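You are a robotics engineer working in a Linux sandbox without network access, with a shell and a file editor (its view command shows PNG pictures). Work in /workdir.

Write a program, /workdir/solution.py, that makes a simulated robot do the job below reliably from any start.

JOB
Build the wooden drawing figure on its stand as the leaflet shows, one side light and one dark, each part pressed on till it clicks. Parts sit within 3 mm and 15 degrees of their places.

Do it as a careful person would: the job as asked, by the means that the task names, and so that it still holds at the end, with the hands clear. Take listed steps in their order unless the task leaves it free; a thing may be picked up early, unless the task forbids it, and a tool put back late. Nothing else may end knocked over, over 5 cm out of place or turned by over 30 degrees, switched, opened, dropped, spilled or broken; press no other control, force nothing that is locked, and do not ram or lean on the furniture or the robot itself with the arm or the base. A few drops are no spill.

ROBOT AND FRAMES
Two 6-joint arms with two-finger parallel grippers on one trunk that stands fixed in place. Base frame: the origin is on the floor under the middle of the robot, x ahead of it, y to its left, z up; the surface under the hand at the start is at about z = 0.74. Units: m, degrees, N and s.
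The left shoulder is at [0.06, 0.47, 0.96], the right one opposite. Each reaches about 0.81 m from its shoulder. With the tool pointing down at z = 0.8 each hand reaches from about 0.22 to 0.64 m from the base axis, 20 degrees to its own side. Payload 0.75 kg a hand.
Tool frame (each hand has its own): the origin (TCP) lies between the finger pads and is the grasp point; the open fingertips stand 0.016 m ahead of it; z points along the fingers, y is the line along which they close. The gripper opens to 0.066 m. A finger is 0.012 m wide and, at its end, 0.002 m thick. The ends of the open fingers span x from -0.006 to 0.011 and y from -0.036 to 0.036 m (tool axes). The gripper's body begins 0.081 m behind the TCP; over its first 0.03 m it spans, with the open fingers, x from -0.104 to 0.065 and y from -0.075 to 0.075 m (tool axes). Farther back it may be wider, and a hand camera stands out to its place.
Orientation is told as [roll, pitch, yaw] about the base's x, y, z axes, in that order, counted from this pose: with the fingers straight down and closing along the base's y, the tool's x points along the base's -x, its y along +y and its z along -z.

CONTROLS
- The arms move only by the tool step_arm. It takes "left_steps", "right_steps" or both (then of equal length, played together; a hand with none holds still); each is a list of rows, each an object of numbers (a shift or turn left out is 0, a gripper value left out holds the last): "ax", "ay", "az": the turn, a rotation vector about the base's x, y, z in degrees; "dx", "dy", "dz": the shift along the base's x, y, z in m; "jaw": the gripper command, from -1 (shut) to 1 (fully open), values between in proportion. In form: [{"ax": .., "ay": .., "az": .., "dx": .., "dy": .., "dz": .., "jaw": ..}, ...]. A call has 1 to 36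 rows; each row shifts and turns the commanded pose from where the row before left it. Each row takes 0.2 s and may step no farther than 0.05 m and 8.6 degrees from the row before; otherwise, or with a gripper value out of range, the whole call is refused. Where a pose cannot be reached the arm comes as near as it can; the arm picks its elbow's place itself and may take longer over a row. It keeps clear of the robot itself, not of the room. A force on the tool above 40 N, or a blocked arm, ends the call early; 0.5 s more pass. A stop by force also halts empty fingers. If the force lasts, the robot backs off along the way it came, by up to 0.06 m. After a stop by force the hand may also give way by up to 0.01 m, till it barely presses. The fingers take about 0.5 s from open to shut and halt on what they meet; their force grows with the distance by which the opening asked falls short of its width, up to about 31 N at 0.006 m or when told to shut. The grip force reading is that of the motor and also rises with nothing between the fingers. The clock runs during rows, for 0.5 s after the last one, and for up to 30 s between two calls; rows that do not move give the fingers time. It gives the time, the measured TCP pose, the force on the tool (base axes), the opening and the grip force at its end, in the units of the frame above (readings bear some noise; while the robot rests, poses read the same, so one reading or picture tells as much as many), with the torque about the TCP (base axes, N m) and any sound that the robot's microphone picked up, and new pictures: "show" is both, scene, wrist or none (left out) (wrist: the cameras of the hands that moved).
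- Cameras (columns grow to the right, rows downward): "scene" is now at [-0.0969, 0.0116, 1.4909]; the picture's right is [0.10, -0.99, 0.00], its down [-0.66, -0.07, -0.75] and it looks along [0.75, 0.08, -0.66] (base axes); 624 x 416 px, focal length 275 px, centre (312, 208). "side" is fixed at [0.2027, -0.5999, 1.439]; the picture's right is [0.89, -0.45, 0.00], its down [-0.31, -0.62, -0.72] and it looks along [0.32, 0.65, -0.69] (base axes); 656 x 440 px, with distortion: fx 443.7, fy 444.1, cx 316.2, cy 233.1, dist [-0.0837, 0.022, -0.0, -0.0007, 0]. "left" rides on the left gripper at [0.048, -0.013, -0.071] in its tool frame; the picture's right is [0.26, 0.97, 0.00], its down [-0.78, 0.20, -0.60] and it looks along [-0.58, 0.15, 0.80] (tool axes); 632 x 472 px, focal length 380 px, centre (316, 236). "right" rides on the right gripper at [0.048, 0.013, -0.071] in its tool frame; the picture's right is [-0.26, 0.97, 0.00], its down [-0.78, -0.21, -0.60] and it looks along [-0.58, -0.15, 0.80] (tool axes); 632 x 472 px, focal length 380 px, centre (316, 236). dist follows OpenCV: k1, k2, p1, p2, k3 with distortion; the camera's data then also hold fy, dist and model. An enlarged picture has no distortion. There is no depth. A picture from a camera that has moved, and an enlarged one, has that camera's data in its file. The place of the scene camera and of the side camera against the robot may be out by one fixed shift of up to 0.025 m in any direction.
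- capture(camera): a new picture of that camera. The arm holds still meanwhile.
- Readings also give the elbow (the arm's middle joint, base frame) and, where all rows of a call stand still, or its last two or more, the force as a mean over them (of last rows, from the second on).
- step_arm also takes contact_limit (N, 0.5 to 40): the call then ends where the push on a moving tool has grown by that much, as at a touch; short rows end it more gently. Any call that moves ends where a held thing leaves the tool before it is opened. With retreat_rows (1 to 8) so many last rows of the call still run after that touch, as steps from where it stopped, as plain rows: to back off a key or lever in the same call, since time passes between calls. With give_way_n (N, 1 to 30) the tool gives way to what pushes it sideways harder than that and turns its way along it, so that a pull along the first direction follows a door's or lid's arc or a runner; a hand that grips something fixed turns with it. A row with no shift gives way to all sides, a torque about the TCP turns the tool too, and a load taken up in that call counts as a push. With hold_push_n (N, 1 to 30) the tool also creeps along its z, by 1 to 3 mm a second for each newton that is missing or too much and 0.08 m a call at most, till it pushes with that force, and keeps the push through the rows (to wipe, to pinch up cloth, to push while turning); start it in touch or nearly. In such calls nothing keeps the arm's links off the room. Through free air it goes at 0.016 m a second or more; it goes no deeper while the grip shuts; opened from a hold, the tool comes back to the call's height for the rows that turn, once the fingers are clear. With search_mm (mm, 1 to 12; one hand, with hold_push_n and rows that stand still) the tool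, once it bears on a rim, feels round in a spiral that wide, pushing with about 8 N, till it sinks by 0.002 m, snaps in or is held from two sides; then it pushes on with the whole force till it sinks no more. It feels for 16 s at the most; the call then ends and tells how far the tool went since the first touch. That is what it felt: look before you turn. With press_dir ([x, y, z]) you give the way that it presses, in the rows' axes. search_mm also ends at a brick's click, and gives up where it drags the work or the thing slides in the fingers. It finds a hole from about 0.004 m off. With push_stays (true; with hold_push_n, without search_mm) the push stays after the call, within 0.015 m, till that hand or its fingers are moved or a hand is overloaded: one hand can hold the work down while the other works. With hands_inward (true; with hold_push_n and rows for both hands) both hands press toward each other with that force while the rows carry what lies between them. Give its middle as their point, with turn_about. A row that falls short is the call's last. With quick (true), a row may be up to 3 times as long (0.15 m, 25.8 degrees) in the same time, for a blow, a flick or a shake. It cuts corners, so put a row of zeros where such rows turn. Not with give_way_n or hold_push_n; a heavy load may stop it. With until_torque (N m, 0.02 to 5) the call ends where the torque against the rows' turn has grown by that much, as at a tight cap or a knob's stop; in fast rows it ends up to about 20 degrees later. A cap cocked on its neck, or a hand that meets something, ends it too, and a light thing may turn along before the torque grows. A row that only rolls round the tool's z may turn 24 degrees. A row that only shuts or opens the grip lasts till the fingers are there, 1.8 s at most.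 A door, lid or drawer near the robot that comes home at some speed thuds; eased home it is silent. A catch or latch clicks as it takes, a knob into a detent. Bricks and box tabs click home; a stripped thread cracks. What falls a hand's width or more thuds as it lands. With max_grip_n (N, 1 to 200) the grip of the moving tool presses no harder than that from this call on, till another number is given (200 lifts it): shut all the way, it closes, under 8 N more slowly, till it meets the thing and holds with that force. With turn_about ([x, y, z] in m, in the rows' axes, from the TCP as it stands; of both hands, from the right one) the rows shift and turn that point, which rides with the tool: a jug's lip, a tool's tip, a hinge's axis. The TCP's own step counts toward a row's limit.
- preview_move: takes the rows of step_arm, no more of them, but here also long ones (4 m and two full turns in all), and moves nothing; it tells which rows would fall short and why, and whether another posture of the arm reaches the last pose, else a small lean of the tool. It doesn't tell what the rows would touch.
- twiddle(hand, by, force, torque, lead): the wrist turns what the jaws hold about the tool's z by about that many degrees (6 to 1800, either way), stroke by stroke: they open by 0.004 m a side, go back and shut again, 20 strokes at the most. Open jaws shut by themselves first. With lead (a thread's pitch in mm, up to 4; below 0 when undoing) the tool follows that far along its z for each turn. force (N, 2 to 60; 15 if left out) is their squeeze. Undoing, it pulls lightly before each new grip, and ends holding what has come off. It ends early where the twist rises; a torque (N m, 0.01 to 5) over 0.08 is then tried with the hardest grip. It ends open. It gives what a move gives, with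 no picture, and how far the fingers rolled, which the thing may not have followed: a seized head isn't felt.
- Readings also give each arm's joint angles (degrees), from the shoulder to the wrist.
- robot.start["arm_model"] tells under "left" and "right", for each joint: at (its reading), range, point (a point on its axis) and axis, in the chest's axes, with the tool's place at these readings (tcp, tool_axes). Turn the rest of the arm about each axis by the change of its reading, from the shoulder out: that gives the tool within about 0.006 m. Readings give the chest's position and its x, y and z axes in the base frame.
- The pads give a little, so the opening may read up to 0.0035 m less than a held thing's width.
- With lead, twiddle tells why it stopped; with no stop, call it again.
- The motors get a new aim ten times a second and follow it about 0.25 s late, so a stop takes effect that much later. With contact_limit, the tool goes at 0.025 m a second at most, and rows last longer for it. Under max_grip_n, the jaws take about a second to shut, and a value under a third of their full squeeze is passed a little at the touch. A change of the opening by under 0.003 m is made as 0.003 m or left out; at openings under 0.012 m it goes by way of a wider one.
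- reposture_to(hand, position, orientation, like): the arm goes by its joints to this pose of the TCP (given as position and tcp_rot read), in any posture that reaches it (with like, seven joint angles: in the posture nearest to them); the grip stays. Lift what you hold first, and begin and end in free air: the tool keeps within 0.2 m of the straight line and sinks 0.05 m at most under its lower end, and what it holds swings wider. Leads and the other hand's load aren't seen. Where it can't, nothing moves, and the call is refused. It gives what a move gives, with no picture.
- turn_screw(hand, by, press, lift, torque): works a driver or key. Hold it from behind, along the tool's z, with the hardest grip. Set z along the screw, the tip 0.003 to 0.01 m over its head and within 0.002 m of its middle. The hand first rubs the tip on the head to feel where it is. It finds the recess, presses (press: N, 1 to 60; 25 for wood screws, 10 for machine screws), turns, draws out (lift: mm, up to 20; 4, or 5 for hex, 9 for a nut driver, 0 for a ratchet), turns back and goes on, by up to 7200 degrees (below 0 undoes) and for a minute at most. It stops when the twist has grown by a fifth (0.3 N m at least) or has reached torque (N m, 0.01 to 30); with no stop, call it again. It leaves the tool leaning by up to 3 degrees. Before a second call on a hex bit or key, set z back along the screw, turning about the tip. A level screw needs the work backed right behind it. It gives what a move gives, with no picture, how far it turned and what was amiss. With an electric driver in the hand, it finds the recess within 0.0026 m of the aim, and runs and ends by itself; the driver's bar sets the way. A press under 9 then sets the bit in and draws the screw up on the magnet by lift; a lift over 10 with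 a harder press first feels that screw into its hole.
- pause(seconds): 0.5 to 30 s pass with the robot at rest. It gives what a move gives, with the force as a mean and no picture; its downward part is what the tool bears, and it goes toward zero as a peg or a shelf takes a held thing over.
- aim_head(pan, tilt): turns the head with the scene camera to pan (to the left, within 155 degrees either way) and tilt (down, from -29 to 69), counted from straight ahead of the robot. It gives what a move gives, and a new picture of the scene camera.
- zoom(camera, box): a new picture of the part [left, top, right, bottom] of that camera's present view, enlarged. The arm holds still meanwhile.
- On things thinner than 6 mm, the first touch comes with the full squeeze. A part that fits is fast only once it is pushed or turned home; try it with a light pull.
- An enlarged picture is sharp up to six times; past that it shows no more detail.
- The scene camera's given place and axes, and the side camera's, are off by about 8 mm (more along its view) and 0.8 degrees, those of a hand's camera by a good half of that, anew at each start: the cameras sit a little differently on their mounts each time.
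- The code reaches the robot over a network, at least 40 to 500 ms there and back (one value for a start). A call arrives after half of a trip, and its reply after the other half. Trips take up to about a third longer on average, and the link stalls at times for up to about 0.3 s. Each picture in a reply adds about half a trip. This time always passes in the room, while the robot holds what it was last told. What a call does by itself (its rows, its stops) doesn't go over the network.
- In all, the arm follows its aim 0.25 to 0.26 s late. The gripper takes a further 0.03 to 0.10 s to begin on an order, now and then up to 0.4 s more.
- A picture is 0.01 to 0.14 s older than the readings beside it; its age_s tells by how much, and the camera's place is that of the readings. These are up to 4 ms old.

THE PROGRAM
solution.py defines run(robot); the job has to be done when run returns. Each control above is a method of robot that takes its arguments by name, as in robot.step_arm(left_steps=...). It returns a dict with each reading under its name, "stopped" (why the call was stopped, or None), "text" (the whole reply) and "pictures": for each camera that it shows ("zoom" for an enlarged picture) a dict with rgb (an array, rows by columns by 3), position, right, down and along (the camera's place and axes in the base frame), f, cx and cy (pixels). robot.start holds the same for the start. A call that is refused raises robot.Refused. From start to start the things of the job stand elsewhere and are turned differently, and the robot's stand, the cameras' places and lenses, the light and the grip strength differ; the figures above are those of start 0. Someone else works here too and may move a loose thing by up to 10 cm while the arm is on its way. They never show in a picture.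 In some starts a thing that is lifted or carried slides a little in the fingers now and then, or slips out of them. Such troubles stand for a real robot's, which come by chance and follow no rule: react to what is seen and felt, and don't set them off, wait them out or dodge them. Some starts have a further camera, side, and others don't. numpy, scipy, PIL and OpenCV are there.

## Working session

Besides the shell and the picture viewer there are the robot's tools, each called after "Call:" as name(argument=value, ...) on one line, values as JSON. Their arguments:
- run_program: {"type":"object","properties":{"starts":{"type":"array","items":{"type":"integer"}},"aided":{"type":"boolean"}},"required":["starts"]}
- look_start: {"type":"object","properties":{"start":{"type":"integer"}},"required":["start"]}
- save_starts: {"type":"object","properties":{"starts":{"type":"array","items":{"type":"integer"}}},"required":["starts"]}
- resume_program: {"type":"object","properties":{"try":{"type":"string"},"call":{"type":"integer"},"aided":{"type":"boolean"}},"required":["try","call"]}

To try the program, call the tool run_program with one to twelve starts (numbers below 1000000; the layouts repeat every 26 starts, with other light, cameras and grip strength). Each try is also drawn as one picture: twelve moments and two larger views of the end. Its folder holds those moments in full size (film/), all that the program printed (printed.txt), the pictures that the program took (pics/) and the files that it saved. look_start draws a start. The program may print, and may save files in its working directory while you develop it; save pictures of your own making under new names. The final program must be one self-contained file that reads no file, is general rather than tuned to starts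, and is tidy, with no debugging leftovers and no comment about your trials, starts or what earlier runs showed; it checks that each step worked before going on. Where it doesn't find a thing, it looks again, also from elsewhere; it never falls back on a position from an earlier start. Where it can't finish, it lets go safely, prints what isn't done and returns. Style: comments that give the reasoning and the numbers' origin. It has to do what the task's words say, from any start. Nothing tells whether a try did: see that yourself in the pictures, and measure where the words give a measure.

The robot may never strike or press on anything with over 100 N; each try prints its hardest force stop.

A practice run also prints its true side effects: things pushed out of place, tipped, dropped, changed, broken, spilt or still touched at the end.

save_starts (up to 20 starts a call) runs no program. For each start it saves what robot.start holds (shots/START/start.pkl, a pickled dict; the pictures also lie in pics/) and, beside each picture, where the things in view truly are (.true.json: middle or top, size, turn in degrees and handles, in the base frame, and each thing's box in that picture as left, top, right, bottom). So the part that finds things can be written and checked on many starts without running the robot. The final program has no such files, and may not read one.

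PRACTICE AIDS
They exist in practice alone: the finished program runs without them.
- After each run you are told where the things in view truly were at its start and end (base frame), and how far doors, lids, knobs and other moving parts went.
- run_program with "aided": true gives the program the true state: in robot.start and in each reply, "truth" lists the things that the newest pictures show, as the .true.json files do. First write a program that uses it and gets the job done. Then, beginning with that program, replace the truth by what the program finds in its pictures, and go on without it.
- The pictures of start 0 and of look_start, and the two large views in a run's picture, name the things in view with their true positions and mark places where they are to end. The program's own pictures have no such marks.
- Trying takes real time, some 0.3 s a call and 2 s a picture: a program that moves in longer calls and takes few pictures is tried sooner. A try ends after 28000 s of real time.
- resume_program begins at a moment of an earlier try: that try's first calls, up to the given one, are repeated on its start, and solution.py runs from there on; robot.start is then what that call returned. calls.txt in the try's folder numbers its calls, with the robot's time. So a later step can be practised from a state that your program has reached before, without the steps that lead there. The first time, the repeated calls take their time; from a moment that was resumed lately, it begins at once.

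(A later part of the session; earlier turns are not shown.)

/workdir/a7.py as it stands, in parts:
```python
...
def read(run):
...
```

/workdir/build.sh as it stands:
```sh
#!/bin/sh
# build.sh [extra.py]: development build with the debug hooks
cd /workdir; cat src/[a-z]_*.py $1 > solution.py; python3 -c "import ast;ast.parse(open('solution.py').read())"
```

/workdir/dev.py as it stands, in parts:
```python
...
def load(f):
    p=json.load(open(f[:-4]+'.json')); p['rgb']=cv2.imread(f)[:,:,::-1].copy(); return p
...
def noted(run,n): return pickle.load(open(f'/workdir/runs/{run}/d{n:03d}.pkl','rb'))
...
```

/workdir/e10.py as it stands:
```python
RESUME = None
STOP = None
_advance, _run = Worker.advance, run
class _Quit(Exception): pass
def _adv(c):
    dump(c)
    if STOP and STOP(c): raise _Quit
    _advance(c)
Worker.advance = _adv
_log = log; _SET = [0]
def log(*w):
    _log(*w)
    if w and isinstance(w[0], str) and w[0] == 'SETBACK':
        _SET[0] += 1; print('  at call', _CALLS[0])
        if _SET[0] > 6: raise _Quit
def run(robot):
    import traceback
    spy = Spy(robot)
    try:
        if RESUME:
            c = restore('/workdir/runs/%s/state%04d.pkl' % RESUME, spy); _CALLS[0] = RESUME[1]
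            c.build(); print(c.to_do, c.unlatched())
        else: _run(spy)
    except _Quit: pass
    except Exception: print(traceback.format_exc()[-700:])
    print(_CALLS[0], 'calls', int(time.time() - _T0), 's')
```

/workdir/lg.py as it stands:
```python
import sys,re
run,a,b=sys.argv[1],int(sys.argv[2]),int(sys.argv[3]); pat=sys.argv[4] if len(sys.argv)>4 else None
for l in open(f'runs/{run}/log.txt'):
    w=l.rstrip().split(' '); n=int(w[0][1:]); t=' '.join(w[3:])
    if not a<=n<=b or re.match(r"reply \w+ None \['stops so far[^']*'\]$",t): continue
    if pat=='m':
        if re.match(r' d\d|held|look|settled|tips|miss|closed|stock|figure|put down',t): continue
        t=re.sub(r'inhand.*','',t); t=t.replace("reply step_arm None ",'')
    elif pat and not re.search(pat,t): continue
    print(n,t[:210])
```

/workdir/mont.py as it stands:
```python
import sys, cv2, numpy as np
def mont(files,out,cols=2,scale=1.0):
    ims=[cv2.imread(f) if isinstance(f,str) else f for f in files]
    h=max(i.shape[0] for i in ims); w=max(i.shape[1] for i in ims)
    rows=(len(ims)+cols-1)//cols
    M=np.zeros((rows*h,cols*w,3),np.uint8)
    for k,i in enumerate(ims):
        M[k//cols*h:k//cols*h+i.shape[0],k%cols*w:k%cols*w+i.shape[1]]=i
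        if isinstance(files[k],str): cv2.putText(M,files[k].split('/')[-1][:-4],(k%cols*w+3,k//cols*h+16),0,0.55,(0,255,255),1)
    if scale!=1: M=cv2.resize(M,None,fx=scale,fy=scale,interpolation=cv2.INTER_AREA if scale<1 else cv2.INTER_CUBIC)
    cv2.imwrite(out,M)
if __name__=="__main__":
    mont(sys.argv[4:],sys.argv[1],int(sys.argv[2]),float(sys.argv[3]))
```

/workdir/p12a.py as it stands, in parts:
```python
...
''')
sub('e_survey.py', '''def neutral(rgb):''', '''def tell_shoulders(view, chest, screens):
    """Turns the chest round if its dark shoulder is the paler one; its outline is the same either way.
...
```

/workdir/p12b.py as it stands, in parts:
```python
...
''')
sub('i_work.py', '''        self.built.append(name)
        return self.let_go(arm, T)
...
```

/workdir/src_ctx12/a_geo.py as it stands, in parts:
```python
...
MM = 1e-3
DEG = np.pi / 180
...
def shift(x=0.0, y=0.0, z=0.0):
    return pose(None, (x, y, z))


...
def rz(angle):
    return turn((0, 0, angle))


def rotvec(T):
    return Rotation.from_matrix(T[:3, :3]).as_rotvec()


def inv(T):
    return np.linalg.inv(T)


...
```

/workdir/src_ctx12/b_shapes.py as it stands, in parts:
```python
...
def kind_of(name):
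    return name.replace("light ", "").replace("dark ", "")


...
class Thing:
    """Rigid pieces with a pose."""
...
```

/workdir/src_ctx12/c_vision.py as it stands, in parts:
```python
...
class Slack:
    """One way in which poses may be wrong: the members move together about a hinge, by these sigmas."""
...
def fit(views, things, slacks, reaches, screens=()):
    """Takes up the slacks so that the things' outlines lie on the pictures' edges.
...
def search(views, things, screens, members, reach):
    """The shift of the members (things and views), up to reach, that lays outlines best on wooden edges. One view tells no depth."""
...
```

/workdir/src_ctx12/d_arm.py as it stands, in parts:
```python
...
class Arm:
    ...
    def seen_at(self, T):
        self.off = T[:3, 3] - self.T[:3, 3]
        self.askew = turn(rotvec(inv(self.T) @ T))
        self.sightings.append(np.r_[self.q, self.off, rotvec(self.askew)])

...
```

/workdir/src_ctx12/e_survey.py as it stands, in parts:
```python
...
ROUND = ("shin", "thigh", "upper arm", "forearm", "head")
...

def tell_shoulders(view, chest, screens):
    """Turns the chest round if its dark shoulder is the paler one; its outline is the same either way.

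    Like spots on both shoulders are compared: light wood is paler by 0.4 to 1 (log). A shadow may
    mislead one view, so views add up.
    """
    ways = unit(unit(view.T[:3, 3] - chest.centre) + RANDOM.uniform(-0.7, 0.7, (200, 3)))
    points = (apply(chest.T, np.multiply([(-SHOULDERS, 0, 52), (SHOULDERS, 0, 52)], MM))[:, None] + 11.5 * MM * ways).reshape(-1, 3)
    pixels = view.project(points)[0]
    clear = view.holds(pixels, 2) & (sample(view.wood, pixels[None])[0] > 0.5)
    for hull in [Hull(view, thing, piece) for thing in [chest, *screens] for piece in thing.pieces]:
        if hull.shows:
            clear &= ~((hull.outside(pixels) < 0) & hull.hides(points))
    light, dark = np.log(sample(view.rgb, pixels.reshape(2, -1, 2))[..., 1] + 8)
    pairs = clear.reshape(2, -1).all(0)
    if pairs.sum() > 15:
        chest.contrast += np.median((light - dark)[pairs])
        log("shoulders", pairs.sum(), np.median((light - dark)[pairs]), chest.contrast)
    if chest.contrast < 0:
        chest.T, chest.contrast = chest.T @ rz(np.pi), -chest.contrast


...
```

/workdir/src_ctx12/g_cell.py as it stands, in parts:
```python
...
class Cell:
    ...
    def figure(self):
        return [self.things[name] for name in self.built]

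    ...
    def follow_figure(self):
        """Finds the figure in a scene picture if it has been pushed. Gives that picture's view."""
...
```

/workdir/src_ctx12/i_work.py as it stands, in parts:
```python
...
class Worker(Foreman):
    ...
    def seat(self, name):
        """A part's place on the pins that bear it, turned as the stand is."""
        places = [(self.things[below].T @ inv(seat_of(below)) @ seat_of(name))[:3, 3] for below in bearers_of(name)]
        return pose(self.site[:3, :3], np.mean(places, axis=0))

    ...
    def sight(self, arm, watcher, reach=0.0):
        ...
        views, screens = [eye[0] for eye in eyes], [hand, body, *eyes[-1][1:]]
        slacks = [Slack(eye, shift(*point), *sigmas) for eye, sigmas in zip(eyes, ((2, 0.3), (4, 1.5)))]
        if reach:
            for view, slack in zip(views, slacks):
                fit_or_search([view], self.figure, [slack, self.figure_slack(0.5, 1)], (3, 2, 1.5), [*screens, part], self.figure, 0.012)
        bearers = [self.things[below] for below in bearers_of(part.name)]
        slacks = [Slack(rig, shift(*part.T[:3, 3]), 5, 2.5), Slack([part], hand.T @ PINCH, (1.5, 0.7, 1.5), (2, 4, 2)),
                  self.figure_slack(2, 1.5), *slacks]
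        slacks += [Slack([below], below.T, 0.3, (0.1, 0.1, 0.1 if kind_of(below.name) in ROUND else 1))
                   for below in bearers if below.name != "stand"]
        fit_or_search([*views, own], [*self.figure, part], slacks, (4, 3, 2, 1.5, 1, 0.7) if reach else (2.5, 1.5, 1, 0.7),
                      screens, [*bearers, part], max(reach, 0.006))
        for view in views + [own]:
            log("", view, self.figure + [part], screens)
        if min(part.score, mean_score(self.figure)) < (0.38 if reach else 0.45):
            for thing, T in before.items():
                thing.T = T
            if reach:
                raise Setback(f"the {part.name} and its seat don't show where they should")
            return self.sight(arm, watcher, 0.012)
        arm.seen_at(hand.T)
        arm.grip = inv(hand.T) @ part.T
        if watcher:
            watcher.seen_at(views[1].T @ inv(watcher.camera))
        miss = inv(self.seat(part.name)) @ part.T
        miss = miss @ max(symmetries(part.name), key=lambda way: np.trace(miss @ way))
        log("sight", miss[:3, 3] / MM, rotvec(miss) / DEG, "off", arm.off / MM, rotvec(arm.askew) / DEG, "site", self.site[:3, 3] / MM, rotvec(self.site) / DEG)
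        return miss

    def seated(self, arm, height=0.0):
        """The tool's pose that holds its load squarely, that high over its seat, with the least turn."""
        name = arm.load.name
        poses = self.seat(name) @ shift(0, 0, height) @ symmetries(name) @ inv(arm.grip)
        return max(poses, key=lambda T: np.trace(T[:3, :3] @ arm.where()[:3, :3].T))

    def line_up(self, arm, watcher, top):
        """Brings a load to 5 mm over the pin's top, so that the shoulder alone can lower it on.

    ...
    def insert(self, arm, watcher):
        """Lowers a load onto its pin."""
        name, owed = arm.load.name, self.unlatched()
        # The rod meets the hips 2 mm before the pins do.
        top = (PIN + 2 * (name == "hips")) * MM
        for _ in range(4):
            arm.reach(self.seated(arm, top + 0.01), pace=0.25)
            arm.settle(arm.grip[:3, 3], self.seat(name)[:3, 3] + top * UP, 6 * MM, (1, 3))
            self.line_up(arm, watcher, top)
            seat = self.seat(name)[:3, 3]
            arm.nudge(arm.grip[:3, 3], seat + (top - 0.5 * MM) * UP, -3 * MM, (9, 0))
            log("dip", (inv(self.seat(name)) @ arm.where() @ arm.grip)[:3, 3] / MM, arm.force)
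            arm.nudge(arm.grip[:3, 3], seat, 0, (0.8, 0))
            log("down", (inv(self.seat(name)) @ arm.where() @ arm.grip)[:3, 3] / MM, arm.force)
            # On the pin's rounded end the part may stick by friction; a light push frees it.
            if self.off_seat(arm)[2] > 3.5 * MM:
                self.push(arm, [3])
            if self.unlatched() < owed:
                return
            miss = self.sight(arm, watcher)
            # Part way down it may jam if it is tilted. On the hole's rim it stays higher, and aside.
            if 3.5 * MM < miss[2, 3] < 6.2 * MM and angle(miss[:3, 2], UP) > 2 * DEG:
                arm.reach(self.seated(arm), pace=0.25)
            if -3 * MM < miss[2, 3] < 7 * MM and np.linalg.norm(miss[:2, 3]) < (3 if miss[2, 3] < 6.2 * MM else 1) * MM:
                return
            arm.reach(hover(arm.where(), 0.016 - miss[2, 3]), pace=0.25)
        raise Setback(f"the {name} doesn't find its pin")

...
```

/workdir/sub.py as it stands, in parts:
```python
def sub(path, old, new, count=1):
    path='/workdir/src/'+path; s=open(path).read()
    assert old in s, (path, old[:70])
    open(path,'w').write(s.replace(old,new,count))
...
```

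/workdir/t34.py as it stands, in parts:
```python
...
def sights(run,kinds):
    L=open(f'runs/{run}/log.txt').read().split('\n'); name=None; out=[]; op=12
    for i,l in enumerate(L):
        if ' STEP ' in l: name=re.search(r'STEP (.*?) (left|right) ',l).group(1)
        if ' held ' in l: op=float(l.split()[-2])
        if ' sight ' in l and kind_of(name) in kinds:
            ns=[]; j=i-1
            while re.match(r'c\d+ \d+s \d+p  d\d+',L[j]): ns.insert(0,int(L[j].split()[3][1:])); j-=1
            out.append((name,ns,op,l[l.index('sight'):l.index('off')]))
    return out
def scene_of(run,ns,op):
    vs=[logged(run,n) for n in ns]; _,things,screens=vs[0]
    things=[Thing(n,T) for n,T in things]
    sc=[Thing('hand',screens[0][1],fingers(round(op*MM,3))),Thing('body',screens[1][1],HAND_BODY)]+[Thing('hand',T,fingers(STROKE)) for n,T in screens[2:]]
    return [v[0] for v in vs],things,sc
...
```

```bash
cd /workdir && cat sub.py && cat > p13a.py <<'E'
from sub import *
sub('i_work.py','''        slacks += [Slack([below], below.T, 0.3, (0.1, 0.1, 0.1 if kind_of(below.name) in ROUND else 1))
                   for below in bearers if below.name != "stand"]
''','''        if bearers[0].name != "stand":
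            slacks.append(Slack(bearers, bearers[0].T, 0.3, (0.1, 0.1, 0.1 if kind_of(bearers[0].name) in ROUND else 1)))
''')
sub('i_work.py','''        arm.seen_at(hand.T)
        arm.grip = inv(hand.T) @ part.T
        if watcher:
''','''        if kind_of(part.name) == "hand":
            tell_roll([*views, own], part, [*screens, *self.figure])
        arm.seen_at(hand.T)
        arm.grip = inv(hand.T) @ part.T
        if watcher:
''')
sub('i_work.py','''        name = arm.load.name
        self.follow_figure()
''','''        name = arm.load.name
        # Close looks shift the parts a little to suit the cameras. Truly each sits right on its pin.
        for part in self.figure[1:]:
            part.T = shift(*(self.seat(part.name) - part.T)[:2, 3]) @ part.T
        self.follow_figure()
''')
sub('i_work.py','''            if -3 * MM < miss[2, 3] < 7 * MM and np.linalg.norm(miss[:2, 3]) < (3 if miss[2, 3] < 6.2 * MM else 1) * MM:
                return
''','''            square = kind_of(name) in ROUND or abs(rotvec(miss)[2]) < (3.5 if name == "chest" else 9) * DEG
            if square and -3 * MM < miss[2, 3] < 7 * MM and np.linalg.norm(miss[:2, 3]) < (3 if miss[2, 3] < 6.2 * MM else 1) * MM:
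                return
''')
sub('e_survey.py','''def tell_shoulders(view''','''def tell_roll(views, part, screens):
    """Finds a flat part's turn about its own axis. Only its width tells that, and a fit follows it by a few degrees only."""
    guesses = [Thing(part.name, part.T @ rz(roll * DEG)) for roll in (0, 14, -14, 28, -28)]
    for guess in guesses:
        fit(views, [guess], [Slack([guess], guess.T, 1, (3, 3, 3))], (2, 1.5, 1, 0.7), screens)
    best = max(guesses, key=lambda guess: guess.score)
    log("roll", *[guess.score for guess in guesses], rotvec(inv(part.T) @ best.T) / DEG)
    if best.score > guesses[0].score + 0.03:
        part.T = part.T @ rz(rotvec(inv(part.T) @ best.T)[2])


def tell_shoulders(view''')
E
python3 p13a.py && export OMP_NUM_THREADS=1 && cat > t39.py <<'E'
__name__='x'
exec(open('t34.py').read())
log=show
for run in sys.argv[1:]:
    print(run)
    for name,ns,op,txt in sights(run,['hand']):
        views,things,sc=scene_of(run,ns,op); part=things[-1]; T=part.T
        print(name,ns[0],end=' '); tell_roll(views,part,sc+things[:-1]); 
        if part.T is not T: print('    CHANGED',rotvec(inv(T)@part.T)/DEG)
E
python3 t39.py 040_start15 040_start19 039_start5 039_start6 039_start10 039_start12; for r in runs/039* runs/040*; do grep -E "STEP|sight" $r/log.txt | python3 -c "
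import sys,re
n=None
for l in sys.stdin:
    if 'STEP' in l: n=re.search(r'STEP (.*?) (left|right) ',l).group(1); continue
    v=re.findall(r'-?\d+\.\d',l[l.index('sight'):])
    if float(v[2])<7 and n.split()[-1] in('foot','hips','chest','hand'): print(n.split()[-1][:2]+v[5],end=' ')
print()"; done
```

```text
def sub(path, old, new, count=1):
    path='/workdir/src/'+path; s=open(path).read()
    assert old in s, (path, old[:70])
    open(path,'w').write(s.replace(old,new,count))
def between(path, a, b, new):
    path='/workdir/src/'+path; s=open(path).read()
    i=s.index(a); j=s.index(b,i) if b else len(s)
    open(path,'w').write(s[:i]+new+s[j:])
040_start15
light hand 427 roll 0.85 0.67 0.82 0.41 0.62 [-0.2 0.0 -1.9]
light hand 431 roll 0.76 0.67 0.61 0.47 0.38 [0.2 0.0 0.4]
light hand 435 roll 0.72 0.57 0.60 0.48 0.50 [-0.1 0.1 0.0]
light hand 439 roll 0.76 0.75 0.76 0.35 0.43 [-0.0 0.1 -0.1]
dark hand 450 roll 0.59 0.52 0.72 0.33 0.71 [2.1 -0.5 -16.6]
    CHANGED [ -0.     0.   -16.62]
dark hand 454 roll 0.64 0.57 0.70 0.38 0.60 [0.4 0.2 -15.4]
    CHANGED [  0.     0.   -15.37]
dark hand 458 roll 0.65 0.56 0.70 0.37 0.61 [-0.3 -0.5 -14.5]
    CHANGED [  0.    -0.   -14.48]
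dark hand 462 roll 0.67 0.59 0.76 0.41 0.75 [-0.7 -0.7 -14.6]
    CHANGED [  0.     0.   -14.56]
040_start19
light hand 377 roll 0.85 0.67 0.84 0.41 0.66 [0.0 -0.4 -2.1]
light hand 381 roll 0.84 0.79 0.75 0.47 0.45 [0.2 0.2 -0.0]
light hand 385 roll 0.80 0.74 0.73 0.39 0.42 [-0.0 0.1 -0.2]
light hand 389 roll 0.75 0.74 0.73 0.31 0.36 [-0.0 0.0 -0.1]
dark hand 400 roll 0.89 0.88 0.88 0.45 0.51 [0.0 -0.0 -0.2]
dark hand 404 roll 0.92 0.92 0.91 0.43 0.51 [-0.0 0.0 0.7]
dark hand 408 roll 0.91 0.91 0.90 0.47 0.50 [-0.0 -0.0 -0.0]
dark hand 412 roll 0.90 0.89 0.89 0.43 0.50 [0.0 -0.0 0.1]
039_start5
light hand 367 roll 0.89 0.79 0.74 0.58 0.52 [0.3 0.3 1.0]
light hand 371 roll 0.90 0.81 0.76 0.57 0.52 [0.4 0.0 0.9]
light hand 375 roll 0.88 0.80 0.77 0.55 0.50 [0.2 0.2 0.4]
light hand 379 roll 0.85 0.77 0.70 0.53 0.45 [0.1 0.1 0.1]
light hand 383 roll 0.77 0.67 0.63 0.49 0.37 [0.2 0.1 0.7]
dark hand 394 roll 0.93 0.91 0.92 0.58 0.40 [-0.0 0.0 0.0]
dark hand 398 roll 0.95 0.94 0.94 0.46 0.40 [0.0 0.0 -0.0]
dark hand 402 roll 0.95 0.95 0.95 0.47 0.41 [0.0 0.0 0.0]
dark hand 406 roll 0.91 0.91 0.92 0.44 0.38 [-0.0 -0.0 -0.6]
dark hand 410 roll 0.91 0.90 0.91 0.41 0.39 [0.0 -0.0 0.0]
039_start6
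light hand 375 roll 0.74 0.73 0.73 0.50 0.61 [-0.0 0.7 1.6]
light hand 379 roll 0.81 0.79 0.62 0.47 0.72 [0.1 0.4 1.3]
light hand 383 roll 0.80 0.78 0.58 0.43 0.68 [0.1 0.2 0.6]
light hand 387 roll 0.84 0.81 0.72 0.47 0.76 [-0.1 -0.4 0.4]
light hand 391 roll 0.88 0.86 0.83 0.48 0.73 [-0.0 -0.2 0.4]
light hand 395 roll 0.84 0.83 0.72 0.45 0.73 [-0.0 -0.1 -0.1]
dark hand 406 roll 0.88 0.86 0.85 0.46 0.44 [0.1 0.0 -0.1]
dark hand 410 roll 0.84 0.80 0.75 0.46 0.45 [0.0 0.1 -0.5]
dark hand 414 roll 0.87 0.83 0.77 0.48 0.47 [0.0 0.0 -0.0]
dark hand 418 roll 0.86 0.82 0.74 0.35 0.43 [0.0 -0.0 0.1]
039_start10
light hand 388 roll 0.83 0.82 0.83 0.39 0.52 [-0.0 0.0 -0.4]
light hand 392 roll 0.86 0.85 0.86 0.37 0.40 [-0.0 -0.0 -1.4]
light hand 396 roll 0.86 0.84 0.84 0.36 0.37 [0.0 -0.1 -0.1]
dark hand 407 roll 0.89 0.88 0.88 0.44 0.41 [0.1 -0.0 -0.5]
dark hand 411 roll 0.88 0.88 0.88 0.56 0.44 [-0.1 0.1 0.9]
dark hand 415 roll 0.88 0.87 0.88 0.55 0.44 [0.0 -0.1 -0.0]
dark hand 419 roll 0.91 0.90 0.90 0.45 0.43 [0.0 -0.0 -0.0]
039_start12
light hand 393 roll 0.89 0.63 0.88 0.43 0.76 [0.0 -0.0 -2.4]
light hand 397 roll 0.94 0.93 0.91 0.50 0.54 [-0.1 -0.2 -0.1]
light hand 401 roll 0.93 0.92 0.90 0.45 0.51 [-0.1 -0.1 -0.0]
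light hand 405 roll 0.89 0.89 0.87 0.33 0.55 [-0.0 0.0 -0.0]
dark hand 416 roll 0.81 0.50 0.84 0.43 0.75 [1.7 0.2 -12.5]
    CHANGED [  0.    -0.   -12.45]
dark hand 420 roll 0.91 0.58 0.92 0.42 0.71 [1.9 0.2 -8.6]
dark hand 424 roll 0.93 0.91 0.93 0.48 0.48 [0.5 0.1 -3.1]
dark hand 428 roll 0.94 0.94 0.93 0.51 0.50 [-0.0 0.0 0.8]
dark hand 432 roll 0.93 0.93 0.90 0.41 0.45 [-0.0 0.0 -0.0]
fo0.3 fo0.4 hi-1.8 ch0.3 ha-1.9 ha-0.5 
fo0.4 fo1.5 hi0.1 ch0.3 ha-0.1 ha-1.8 
fo-0.2 hi-0.5 ch0.5 ha2.6 ha4.0 ha-0.3 ha-0.4 
fo-0.6 fo2.4 hi-0.7 ch0.8 ha5.6 ha1.2 ha-1.8 
fo0.1 fo0.3 fo0.5 hi-0.9 ch0.5 ha2.3 ha-1.8 
fo-0.5 fo-1.0 fo-1.5 hi-0.8 ch1.1 ha-2.7 ha-0.9 
fo-0.9 fo0.6 fo-3.2 hi-1.3 ch0.3 ha0.2 ha-2.6 
fo0.6 fo0.5 hi0.0 ch-0.1 ha-1.3 ha-0.9 
```

```bash
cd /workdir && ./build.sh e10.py
```

```text
(no output)
```

Call:
run_program(starts=[53,55,56,61])

```text
start 53: the program ran to its end; ended at 1654 s after 1005 calls; force stops 0; side effects: none; picture: runs/042_start53/film.png
truly, at the start (base frame, m): weighted figure stand middle [0.462, 0.02, 0.83], turned -90.0 degrees; light foot middle [0.602, -0.057, 0.749], turned 177.0 degrees; light shin middle [0.313, 0.248, 0.756], turned -180.0 degrees; light thigh middle [0.614, 0.214, 0.75], turned 100.0 degrees; dark foot middle [0.365, -0.057, 0.758], turned 86.0 degrees; dark shin middle [0.404, -0.12, 0.757], turned 61.0 degrees; dark thigh middle [0.477, -0.13, 0.759], turned 100.0 degrees; hips middle [0.416, 0.152, 0.764], turned 145.0 degrees; chest middle [0.311, -0.029, 0.762], turned -87.0 degrees; head middle [0.527, 0.24, 0.772], turned -90.0 degrees; light upper arm middle [0.569, 0.08, 0.757], turned -1.0 degrees; light forearm middle [0.391, 0.291, 0.755], turned -10.0 degrees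; light hand middle [0.459, 0.243, 0.755], turned 8.0 degrees; dark upper arm middle [0.406, -0.073, 0.757], turned 96.0 degrees; dark forearm middle [0.468, -0.092, 0.755], turned -66.0 degrees; dark hand middle [0.54, -0.182, 0.755], turned 100.0 degrees
truly, at the end (base frame, m): weighted figure stand middle [0.463, 0.02, 0.83], turned -90.0 degrees; light foot middle [0.453, 0.039, 0.781], turned -90.0 degrees; light shin middle [0.463, 0.039, 0.817], turned 96.0 degrees; light thigh middle [0.463, 0.039, 0.876], turned 110.0 degrees; dark foot middle [0.453, 0.001, 0.781], turned -90.0 degrees; dark shin middle [0.463, 0.001, 0.817], turned -76.0 degrees; dark thigh middle [0.463, 0.001, 0.876], turned -104.0 degrees; hips middle [0.463, 0.02, 0.924], turned 91.0 degrees; chest middle [0.463, 0.02, 0.972], turned -91.0 degrees; head middle [0.463, 0.02, 1.024], turned -72.0 degrees; light upper arm middle [0.464, 0.057, 1.024], turned 100.0 degrees; light forearm middle [0.464, 0.057, 1.066], turned 74.0 degrees; light hand middle [0.464, 0.057, 1.098], turned 90.0 degrees; dark upper arm middle [0.462, -0.017, 1.024], turned -74.0 degrees; dark forearm middle [0.462, -0.017, 1.066], turned -149.0 degrees; dark hand middle [0.462, -0.017, 1.098], turned 89.0 degrees
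Setback at the light foot: the right arm was stopped (out of reach).
  at call 53
The figure is built. Pressed home and seen to be so, though no click was heard: chest
1005 calls 2949 s

start 55: the program ran to its end; ended at 1569 s after 1056 calls; force stops 0; side effects: none; picture: runs/042_start55/film.png
truly, at the start (base frame, m): weighted figure stand middle [0.458, 0.042, 0.83], turned 71.0 degrees; light foot middle [0.335, 0.02, 0.749], turned 92.0 degrees; light shin middle [0.381, 0.181, 0.757], turned -168.0 degrees; light thigh middle [0.461, 0.278, 0.759], turned 104.0 degrees; dark foot middle [0.434, -0.086, 0.758], turned 76.0 degrees; dark shin middle [0.409, -0.139, 0.757], turned 133.0 degrees; dark thigh middle [0.319, -0.056, 0.75], turned -34.0 degrees; hips middle [0.628, 0.124, 0.76], turned 25.0 degrees; chest middle [0.592, -0.199, 0.764], turned -13.0 degrees; head middle [0.577, 0.24, 0.772], turned -90.0 degrees; light upper arm middle [0.651, -0.043, 0.748], turned 122.0 degrees; light forearm middle [0.64, 0.194, 0.746], turned -74.0 degrees; light hand middle [0.408, 0.294, 0.755], turned 162.0 degrees; dark upper arm middle [0.481, -0.204, 0.757], turned 147.0 degrees; dark forearm middle [0.462, -0.162, 0.755], turned 131.0 degrees; dark hand middle [0.552, -0.265, 0.755], turned -147.0 degrees
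truly, at the end (base frame, m): weighted figure stand middle [0.429, -0.01, 0.83], turned -85.0 degrees; light foot middle [0.417, 0.008, 0.781], turned -84.0 degrees; light shin middle [0.427, 0.009, 0.817], turned 76.0 degrees; light thigh middle [0.427, 0.009, 0.876], turned 108.0 degrees; dark foot middle [0.421, -0.03, 0.781], turned -84.0 degrees; dark shin middle [0.431, -0.029, 0.817], turned -101.0 degrees; dark thigh middle [0.431, -0.029, 0.876], turned -104.0 degrees; hips middle [0.429, -0.01, 0.924], turned 95.0 degrees; chest middle [0.429, -0.01, 0.972], turned -85.0 degrees; head middle [0.429, -0.01, 1.024], turned -125.0 degrees; light upper arm middle [0.426, 0.027, 1.024], turned 110.0 degrees; light forearm middle [0.426, 0.027, 1.066], turned 156.0 degrees; light hand middle [0.426, 0.027, 1.098], turned 96.0 degrees; dark upper arm middle [0.432, -0.047, 1.024], turned -80.0 degrees; dark forearm middle [0.432, -0.047, 1.066], turned -104.0 degrees; dark hand middle [0.432, -0.047, 1.098], turned 93.0 degrees
The figure is built; every part was heard to click.
1056 calls 2933 s

start 56: the program ran to its end; ended at 2295 s after 1267 calls; force stops 0; side effects: none; picture: runs/042_start56/film.png
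truly, at the start (base frame, m): weighted figure stand middle [0.462, 0.07, 0.83], turned -90.0 degrees; light foot middle [0.348, 0.091, 0.758], turned -30.0 degrees; light shin middle [0.276, 0.313, 0.749], turned 112.0 degrees; light thigh middle [0.461, 0.21, 0.759], turned 131.0 degrees; dark foot middle [0.364, -0.023, 0.758], turned -10.0 degrees; dark shin middle [0.358, -0.073, 0.757], turned 19.0 degrees; dark thigh middle [0.324, -0.189, 0.759], turned 162.0 degrees; hips middle [0.562, 0.096, 0.764], turned 89.0 degrees; chest middle [0.442, -0.283, 0.755], turned 171.0 degrees; head middle [0.527, 0.29, 0.772], turned -90.0 degrees; light upper arm middle [0.587, 0.017, 0.748], turned -50.0 degrees; light forearm middle [0.412, 0.323, 0.755], turned -14.0 degrees; light hand middle [0.349, 0.346, 0.755], turned 24.0 degrees; dark upper arm middle [0.428, -0.046, 0.757], turned -46.0 degrees; dark forearm middle [0.467, -0.099, 0.755], turned -2.0 degrees; dark hand middle [0.61, 0.096, 0.746], turned 132.0 degrees
truly, at the end (base frame, m): weighted figure stand middle [0.47, 0.066, 0.83], turned -79.0 degrees; light foot middle [0.456, 0.082, 0.781], turned -77.0 degrees; light shin middle [0.466, 0.084, 0.817], turned 102.0 degrees; light thigh middle [0.466, 0.084, 0.876], turned 117.0 degrees; dark foot middle [0.463, 0.045, 0.781], turned -80.0 degrees; dark shin middle [0.474, 0.047, 0.817], turned -62.0 degrees; dark thigh middle [0.474, 0.047, 0.876], turned -95.0 degrees; hips middle [0.47, 0.066, 0.924], turned 100.0 degrees; chest middle [0.47, 0.066, 0.972], turned -78.0 degrees; head middle [0.47, 0.066, 1.024], turned -98.0 degrees; light upper arm middle [0.463, 0.102, 1.024], turned 75.0 degrees; light forearm middle [0.463, 0.102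, 1.066], turned 116.0 degrees; light hand middle [0.463, 0.102, 1.098], turned 102.0 degrees; dark upper arm middle [0.477, 0.03, 1.024], turned -95.0 degrees; dark forearm middle [0.477, 0.03, 1.066], turned -83.0 degrees; dark hand middle [0.477, 0.03, 1.098], turned 103.0 degrees
Setback at the light foot: the right arm was stopped (stopped in row 5 (right hand): the held thing left the tool; the commanded pose is now the measured one).
  at call 22
Setback at the light foot: the left arm was stopped (stopped in row 6 (left hand): the held thing left the tool; the commanded pose is now the measured one).
  at call 91
Setback at the dark shin: the dark shin and its seat don't show where they should.
  at call 342
Setback at the dark shin: the dark shin and its seat don't show where they should.
  at call 418
The figure is built; every part was heard to click.
1267 calls 3763 s

start 61: the program ran to its end; ended at 1433 s after 944 calls; force stops 0; side effects: none; picture: runs/042_start61/film.png
truly, at the start (base frame, m): weighted figure stand middle [0.462, -0.03, 0.83], turned -90.0 degrees; light foot middle [0.285, 0.026, 0.749], turned 89.0 degrees; light shin middle [0.41, 0.124, 0.757], turned 6.0 degrees; light thigh middle [0.275, 0.228, 0.75], turned -178.0 degrees; dark foot middle [0.358, -0.121, 0.758], turned -168.0 degrees; dark shin middle [0.417, -0.161, 0.757], turned -87.0 degrees; dark thigh middle [0.501, -0.19, 0.759], turned -164.0 degrees; hips middle [0.473, 0.3, 0.755], turned 169.0 degrees; chest middle [0.459, -0.365, 0.755], turned -32.0 degrees; head middle [0.527, 0.19, 0.772], turned -90.0 degrees; light upper arm middle [0.555, -0.025, 0.757], turned -25.0 degrees; light forearm middle [0.478, 0.175, 0.755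], turned 28.0 degrees; light hand middle [0.559, 0.232, 0.755], turned 119.0 degrees; dark upper arm middle [0.366, -0.049, 0.757], turned 86.0 degrees; dark forearm middle [0.386, -0.232, 0.755], turned 3.0 degrees; dark hand middle [0.302, -0.053, 0.746], turned 36.0 degrees
truly, at the end (base frame, m): weighted figure stand middle [0.465, -0.03, 0.83], turned -89.0 degrees; light foot middle [0.454, -0.011, 0.781], turned -89.0 degrees; light shin middle [0.464, -0.011, 0.817], turned 77.0 degrees; light thigh middle [0.464, -0.011, 0.876], turned 75.0 degrees; dark foot middle [0.455, -0.049, 0.781], turned -89.0 degrees; dark shin middle [0.465, -0.049, 0.817], turned -111.0 degrees; dark thigh middle [0.465, -0.049, 0.876], turned -100.0 degrees; hips middle [0.465, -0.03, 0.924], turned 93.0 degrees; chest middle [0.465, -0.03, 0.972], turned -89.0 degrees; head middle [0.465, -0.03, 1.024], turned -81.0 degrees; light upper arm middle [0.464, 0.007, 1.024], turned 82.0 degrees; light forearm middle [0.464, 0.007, 1.066], turned 76.0 degrees; light hand middle [0.464, 0.007, 1.098], turned 117.0 degrees; dark upper arm middle [0.465, -0.067, 1.024], turned -76.0 degrees; dark forearm middle [0.465, -0.067, 1.066], turned -105.0 degrees; dark hand middle [0.465, -0.067, 1.098], turned 78.0 degrees
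Setback at the light hand: the light hand sits too far askew in the fingers.
  at call 803
The figure is built; every part was heard to click.
944 calls 2535 s
```

```bash
cd /workdir; python3 lg.py 042_start61 785 950 | cut -c1-170 | grep -v "hypotheses\| d[0-9]* [a-z]*:.* [a-z]*:" | sed -e 's/ off .*site/ site/'
```

```text
785 eased [-0.4 0.4 0.0] [-9.6 -5.7 1.2]
789 BUILT dark forearm 0 [0.0 0.0 0.0]
789 STEP light hand left 8.15 True False [0.0 0.0] True [9.2 2.7 2.7] [2.6 0.8 -9.6]
793 look left d336 liha:0.91 [7.5 0.7 -2.8] [2.3 1.4 1.3]
795 look left d337 liha:0.92 [8.0 0.6 -2.3] [2.4 1.4 1.3]
797 look left d338 liha:0.95 [8.3 0.5 -2.3] [2.4 1.5 1.3]
798 miss [-0.9 -0.7 -1.5] [0.1 0.2 0.3] tips -0.95 lean [7.1 3.9 -0.0]
799 closed 5 12.30 12.42
800 closed 200 11.80 12.42
802 held d339 liha:0.81 [0.3 -0.1 0.4] [1.3 -2.2 -1.2] 11.80 1
803 SETBACK the light hand sits too far askew in the fingers
807 look left d341 bo:0.84 [4.5 -2.5 -0.5] [1.1 0.7 1.1]
809 look left d342 bo:0.83 [4.5 -2.5 -0.5] [1.1 0.7 1.1]
810 put down 1 [-1.0 0.3 -0.3] [-6.5 7.7 4.8]
823 stock doubtful [] MISSING []
823 STEP light hand left 7.99 True False [0.0 0.0] True [9.6 2.8 0.1] [0.1 0.1 -10.0]
828 look left d347 liha:0.92 [4.9 -4.3 1.0] [1.9 2.0 1.1]
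830 look left d348 liha:0.94 [4.9 -4.2 1.0] [2.1 2.0 1.1]
831 miss [-0.5 0.7 -0.5] [0.1 0.3 -0.0] tips 0.36 lean [8.0 -1.5 0.0]
832 closed 5 13.00 12.32
833 closed 200 12.50 12.32
835 held d349 liha:0.85 [-1.1 -0.0 0.9] [-2.0 -1.7 -1.8] 12.50 1
838 look left d351  [8.0 5.4 -4.4] [-1.4 2.0 1.0]
842 held d353 liha:0.78 [-0.0 0.0 -0.0] [-0.1 0.2 -0.1] 12.30 1
844 roll 0.68 0.65 0.55 0.69 0.41 [1.4 -0.3 20.4]
844 sight [13.7 -44.5 27.4] [-0.3 3.1 1.7] site [467.3 -35.0 751.6] [0.7 -0.3 -89.3]
851 held d357 liha:0.76 [-0.0 -0.0 0.0] [-0.0 -0.0 -0.1] 12.30 1
853 roll 0.69 0.63 0.62 0.53 0.34 [0.1 0.4 1.0]
853 sight [-1.8 2.1 16.7] [-1.7 -0.7 3.5] site [466.6 -35.0 751.6] [0.7 -0.3 -89.4]
861 settled False False 2.76
862 held d361 liha:0.74 [-0.1 -0.0 -0.0] [-0.0 0.2 -0.1] 12.30 1
864 roll 0.67 0.62 0.63 0.52 0.35 [0.2 0.2 0.8]
864 sight [-1.4 -0.2 12.6] [-2.6 -1.6 5.9] site [466.2 -35.3 751.5] [0.7 -0.3 -89.6]
866 settled True True 0.45
867 held d365 liha:0.74 [-0.0 0.0 -0.0] [-0.0 0.1 -0.1] 12.30 1
869 roll 0.61 0.59 0.47 0.48 0.35 [0.2 0.1 1.2]
869 sight [-1.7 -0.7 13.6] [-1.0 0.1 4.0] site [466.5 -35.7 751.6] [0.8 -0.3 -89.8]
870 dip [0.2 -0.5 5.8] [-3.5 7.1 1.9]
871 down [0.2 -0.4 1.1] [1.5 -2.0 4.6]
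872 held d369 liha:0.51 [0.0 0.1 -0.1] [-0.1 -0.3 -0.4] 12.00 1
875 held d373 liha:0.57 [0.1 0.1 0.0] [-0.1 0.1 -0.3] 12.00 1
877 roll 0.46 0.40 0.35 0.35 0.25 [-0.2 -0.1 0.5]
877 sight [0.0 1.1 0.6] [-1.4 0.3 4.9] site [466.4 -35.6 751.6] [0.7 -0.3 -89.8]
879 push 3 [0.8 0.5 -0.1] [-2.0 4.3 4.8] 12.00
880 reply step_arm None ['heard: snap']
880 push 6 [1.2 0.8 -0.9] [-0.2 0.3 9.1] 12.00
881 eased [1.2 0.7 -0.8] [2.9 -8.2 3.6]
885 BUILT light hand 0 [0.0 -0.0 4.5]
885 STEP dark hand right 3.89 True False [0.0 0.0] True [9.5 2.6 -1.6] [-1.6 -0.4 -9.9]
896 miss [1.4 0.3 2.2] [-0.2 0.1 0.0] tips 2.64 lean [4.8 -6.5 0.0]
897 closed 5 13.10 12.25
898 closed 200 12.50 12.25
900 held d380 daha:0.88 [0.4 -0.4 -0.9] [-0.8 0.9 -2.0] 12.50 1
903 look right d382 liha:0.82 [-6.1 8.8 -1.5] [-0.1 0.6 -0.4]
907 held d384 daha:0.88 [-0.1 0.0 0.0] [-0.1 -0.0 0.3] 12.50 1
909 roll 0.83 0.82 0.81 0.54 0.45 [0.0 0.0 0.8]
909 sight [7.0 -44.2 34.2] [0.8 1.0 1.2] site [470.8 -33.8 751.6] [0.8 -0.3 -87.3]
913 held d388 daha:0.90 [-0.0 -0.0 0.0] [-0.0 0.0 0.0] 12.50 1
915 roll 0.90 0.90 0.88 0.57 0.50 [-0.1 -0.1 0.9]
915 sight [1.4 2.1 14.2] [-0.7 -0.7 5.2] site [469.9 -34.1 751.6] [0.8 -0.3 -87.9]
918 settled True True 3.12
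919 held d392 daha:0.91 [0.0 0.0 0.0] [-0.0 -0.2 0.1] 12.50 1
921 roll 0.95 0.94 0.94 0.46 0.49 [0.0 0.0 -0.0]
921 sight [0.5 0.4 13.3] [0.9 -0.6 1.0] site [469.0 -34.4 751.6] [0.8 -0.3 -88.1]
924 settled True False 1.41
925 dip [-1.1 0.1 2.8] [-2.8 -6.4 0.5]
926 down [-0.4 0.5 1.9] [-0.6 -0.6 5.6]
927 held d396 daha:0.70 [0.1 -0.1 -0.0] [0.0 0.4 0.2] 12.00 1
929 roll 0.95 0.94 0.95 0.38 0.55 [0.1 0.1 -1.7]
929 sight [-0.7 -0.3 1.6] [-4.1 -1.3 -8.9] site [468.5 -34.5 751.6] [0.8 -0.3 -87.8]
931 push 3 [-0.2 -0.7 0.7] [-2.9 -4.9 5.6] 12.00
932 reply step_arm None ['heard: snap']
932 push 6 [-0.6 -0.3 -3.7] [-4.3 -5.5 6.8] 12.00
933 eased [-0.7 -0.1 -5.2] [-0.8 0.5 2.8]
937 BUILT dark hand 0 [0.0 0.0 -9.3]
```

```bash
cd /workdir && python3 mont.py v/a.png 4 0.6 runs/042_start61/d{348,349,354,355,356,358,359,360,374,375,376,398}.jpg; python3 lg.py 042_start61 905 950 ' d[0-9]' | cut -c1-150 | tail -8
```

```text
921  d394 ch:0.52 liupar:0.83 daupar:0.82 lifa:0.87 dafa:0.88 liha:0.52 daha:0.95
921  d395 ch:0.52 liupar:0.83 daupar:0.82 lifa:0.87 dafa:0.88 liha:0.52 daha:0.95
927 held d396 daha:0.70 [0.1 -0.1 -0.0] [0.0 0.4 0.2] 12.00 1
929  d397 liupar:0.83 daupar:0.84 lifa:0.90 dafa:0.85 liha:0.52 daha:0.92
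929  d398 liupar:0.83 daupar:0.84 lifa:0.90 dafa:0.85 liha:0.52 daha:0.92
929  d399 liupar:0.83 daupar:0.84 lifa:0.90 dafa:0.85 liha:0.52 daha:0.92
942 figure d400 st:0.70 lifo:0.40 dafo:0.49 lish:0.57 dash:0.78 lith:0.86 dath:0.84 hi:0.75 ch:0.74 he:0.68 liupar:0.79 daupar:0.77 lifa:0.90 dafa:0.8
942 check d401 st:0.71 lifo:0.40 dafo:0.49 lish:0.57 dash:0.78 lith:0.86 dath:0.84 hi:0.74 ch:0.74 he:0.69 liupar:0.79 daupar:0.74 lifa:0.90 dafa:0.85
```

View /workdir/v/a.png

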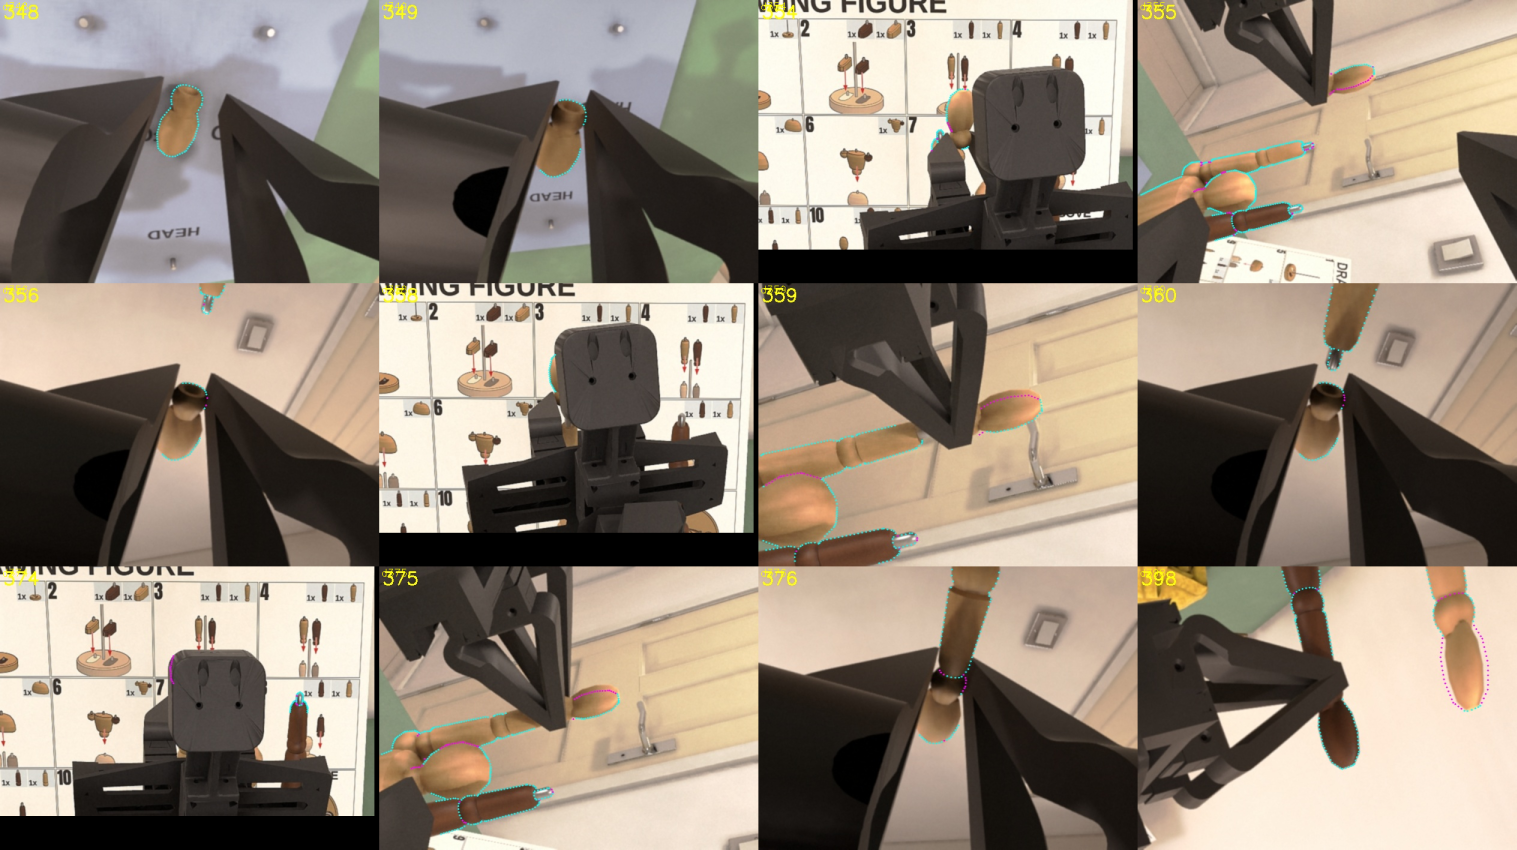

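```bash
cd /workdir && export OMP_NUM_THREADS=1 && cat > t40.py <<'E'
__name__='x'
exec(open('t34.py').read())
TR={'040_start14':(-89,88,88),'040_start15':(-88,96,76),'040_start19':(-88,89,88),'040_start11':(-90,94,89),'042_start53':(-90,90,89),'042_start55':(-85,96,93),'042_start56':(-79,102,103),'042_start61':(-89,117,78)}
wrap=lambda a:(a+90)%180-90
for run,(st,li,da) in TR.items():
    S=sights(run,['hand']); L=open(f'runs/{run}/log.txt').read()
    for name,tr in (('light hand',li),('dark hand',da)):
        row=[]
        for n,ns,op,txt in S:
            if n!=name: continue
            _,T,things,screens=noted(run,ns[0]); H=screens[0][1]; P=things[-1][1]
            y=np.arctan2(H[1,1],H[0,1])/DEG
            row.append('%.1f:%.0f'%(op,wrap(np.arctan2(P[1,0],P[0,0])/DEG-y)))
        seg=L[:L.index('BUILT '+name)]; seg=seg[seg.rindex('STEP '+name):]
        print(run,name[:5],re.search(r'hand (\w+)',seg).group(1)[:1],'closed',re.findall(r'closed \d+ (\S+)',seg),'end',re.findall(r'push .* (\S+)\n',seg)[-1],*row,'TRUE roll %.0f'%wrap(tr-y), 'err %d'%wrap(tr-st))
E
python3 t40.py; grep -n "hand" src/f_plan.py | head -40
```

```text
040_start14 light l closed ['12.40', '11.80'] end 11.80 11.8:-18 11.8:-19 11.8:-20 TRUE roll -18 err -3
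040_start14 dark  r closed ['13.20', '12.40'] end 12.20 12.4:12 12.4:11 12.4:12 TRUE roll 12 err -3
040_start15 light l closed ['12.40', '11.80'] end 11.80 11.8:-18 11.8:-18 11.8:-18 11.8:-18 TRUE roll -15 err 4
040_start15 dark  l closed ['13.00', '12.40'] end 12.10 12.4:12 12.4:10 12.4:9 12.4:8 TRUE roll -6 err -16
040_start19 light l closed ['12.30', '11.70'] end 11.70 11.7:-19 11.7:-19 11.7:-20 11.7:-20 TRUE roll -18 err -3
040_start19 dark  r closed ['12.30', '11.40'] end 11.10 11.1:-16 11.1:-16 11.1:-17 11.1:-17 TRUE roll -15 err -4
040_start11 light l closed ['12.20', '11.50'] end 11.50 11.5:20 11.5:21 11.5:21 TRUE roll 20 err 4
040_start11 dark  r closed ['12.30', '11.80'] end 11.80 11.8:-21 11.8:-23 11.8:-23 TRUE roll -24 err -1
6:# hand may come (0: from +y, closing across x); how poor a hold that is for pressing it on; by how many
8:# close along its axis instead; and by how many degrees the hand may lean from square to that axis, over the pin.
21:    # Held across its width, a hand rolls out of the fingers. So it is taken by two of its ball's twelve
23:    "hand": [Hold((0, 0, 22), (90,), 0), *(Hold((0, 0, z), (15, -15), 0, overlap=5, leans=leans) for z, leans in
70:    """The tool's pose on a part, the part's width there and the overlap, or None if the hand doesn't fit.
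72:    In the frame at, the fingers close along x and come from +y, leaning toward +z. Flip turns the hand over.
92:            # A hand that leans little leaves the joint in view; unflipped, its own camera sees the joint too.
95:                # The hand's camera has to see the stand's base.
124:                cost = 4 + (slope / (8 * DEG)) ** 2 + (np.linalg.norm(at - thing.centre) / 0.02) ** 2 + 8 * (kind == "hand" and not firm)
150:    """Whether the hand is where the robot won't let it go: at its own base or by the arm's column."""
205:        """The least room around hand and forearm (and more pieces in the tool's frame) at one pose."""
217:        """The cost of how near the hand comes to things along these poses.
219:        Fingertips are placed to a millimetre or two and may brush a loose part. The hand's body may be
254:        """The hand's pose that shows a point best, with the camera at the end of one of these ways from it."""
366:        # From its own side of the figure, a hand leaves the joint in view of the head and of the other
367:        # hand. From the other side it would have to reach past the rod.Traceback (most recent call last):
  File "/workdir/t40.py", line 11, in <module>
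    _,T,things,screens=noted(run,ns[0]); H=screens[0][1]; P=things[-1][1]
                                 ~~^^^
IndexError: list index out of range
```

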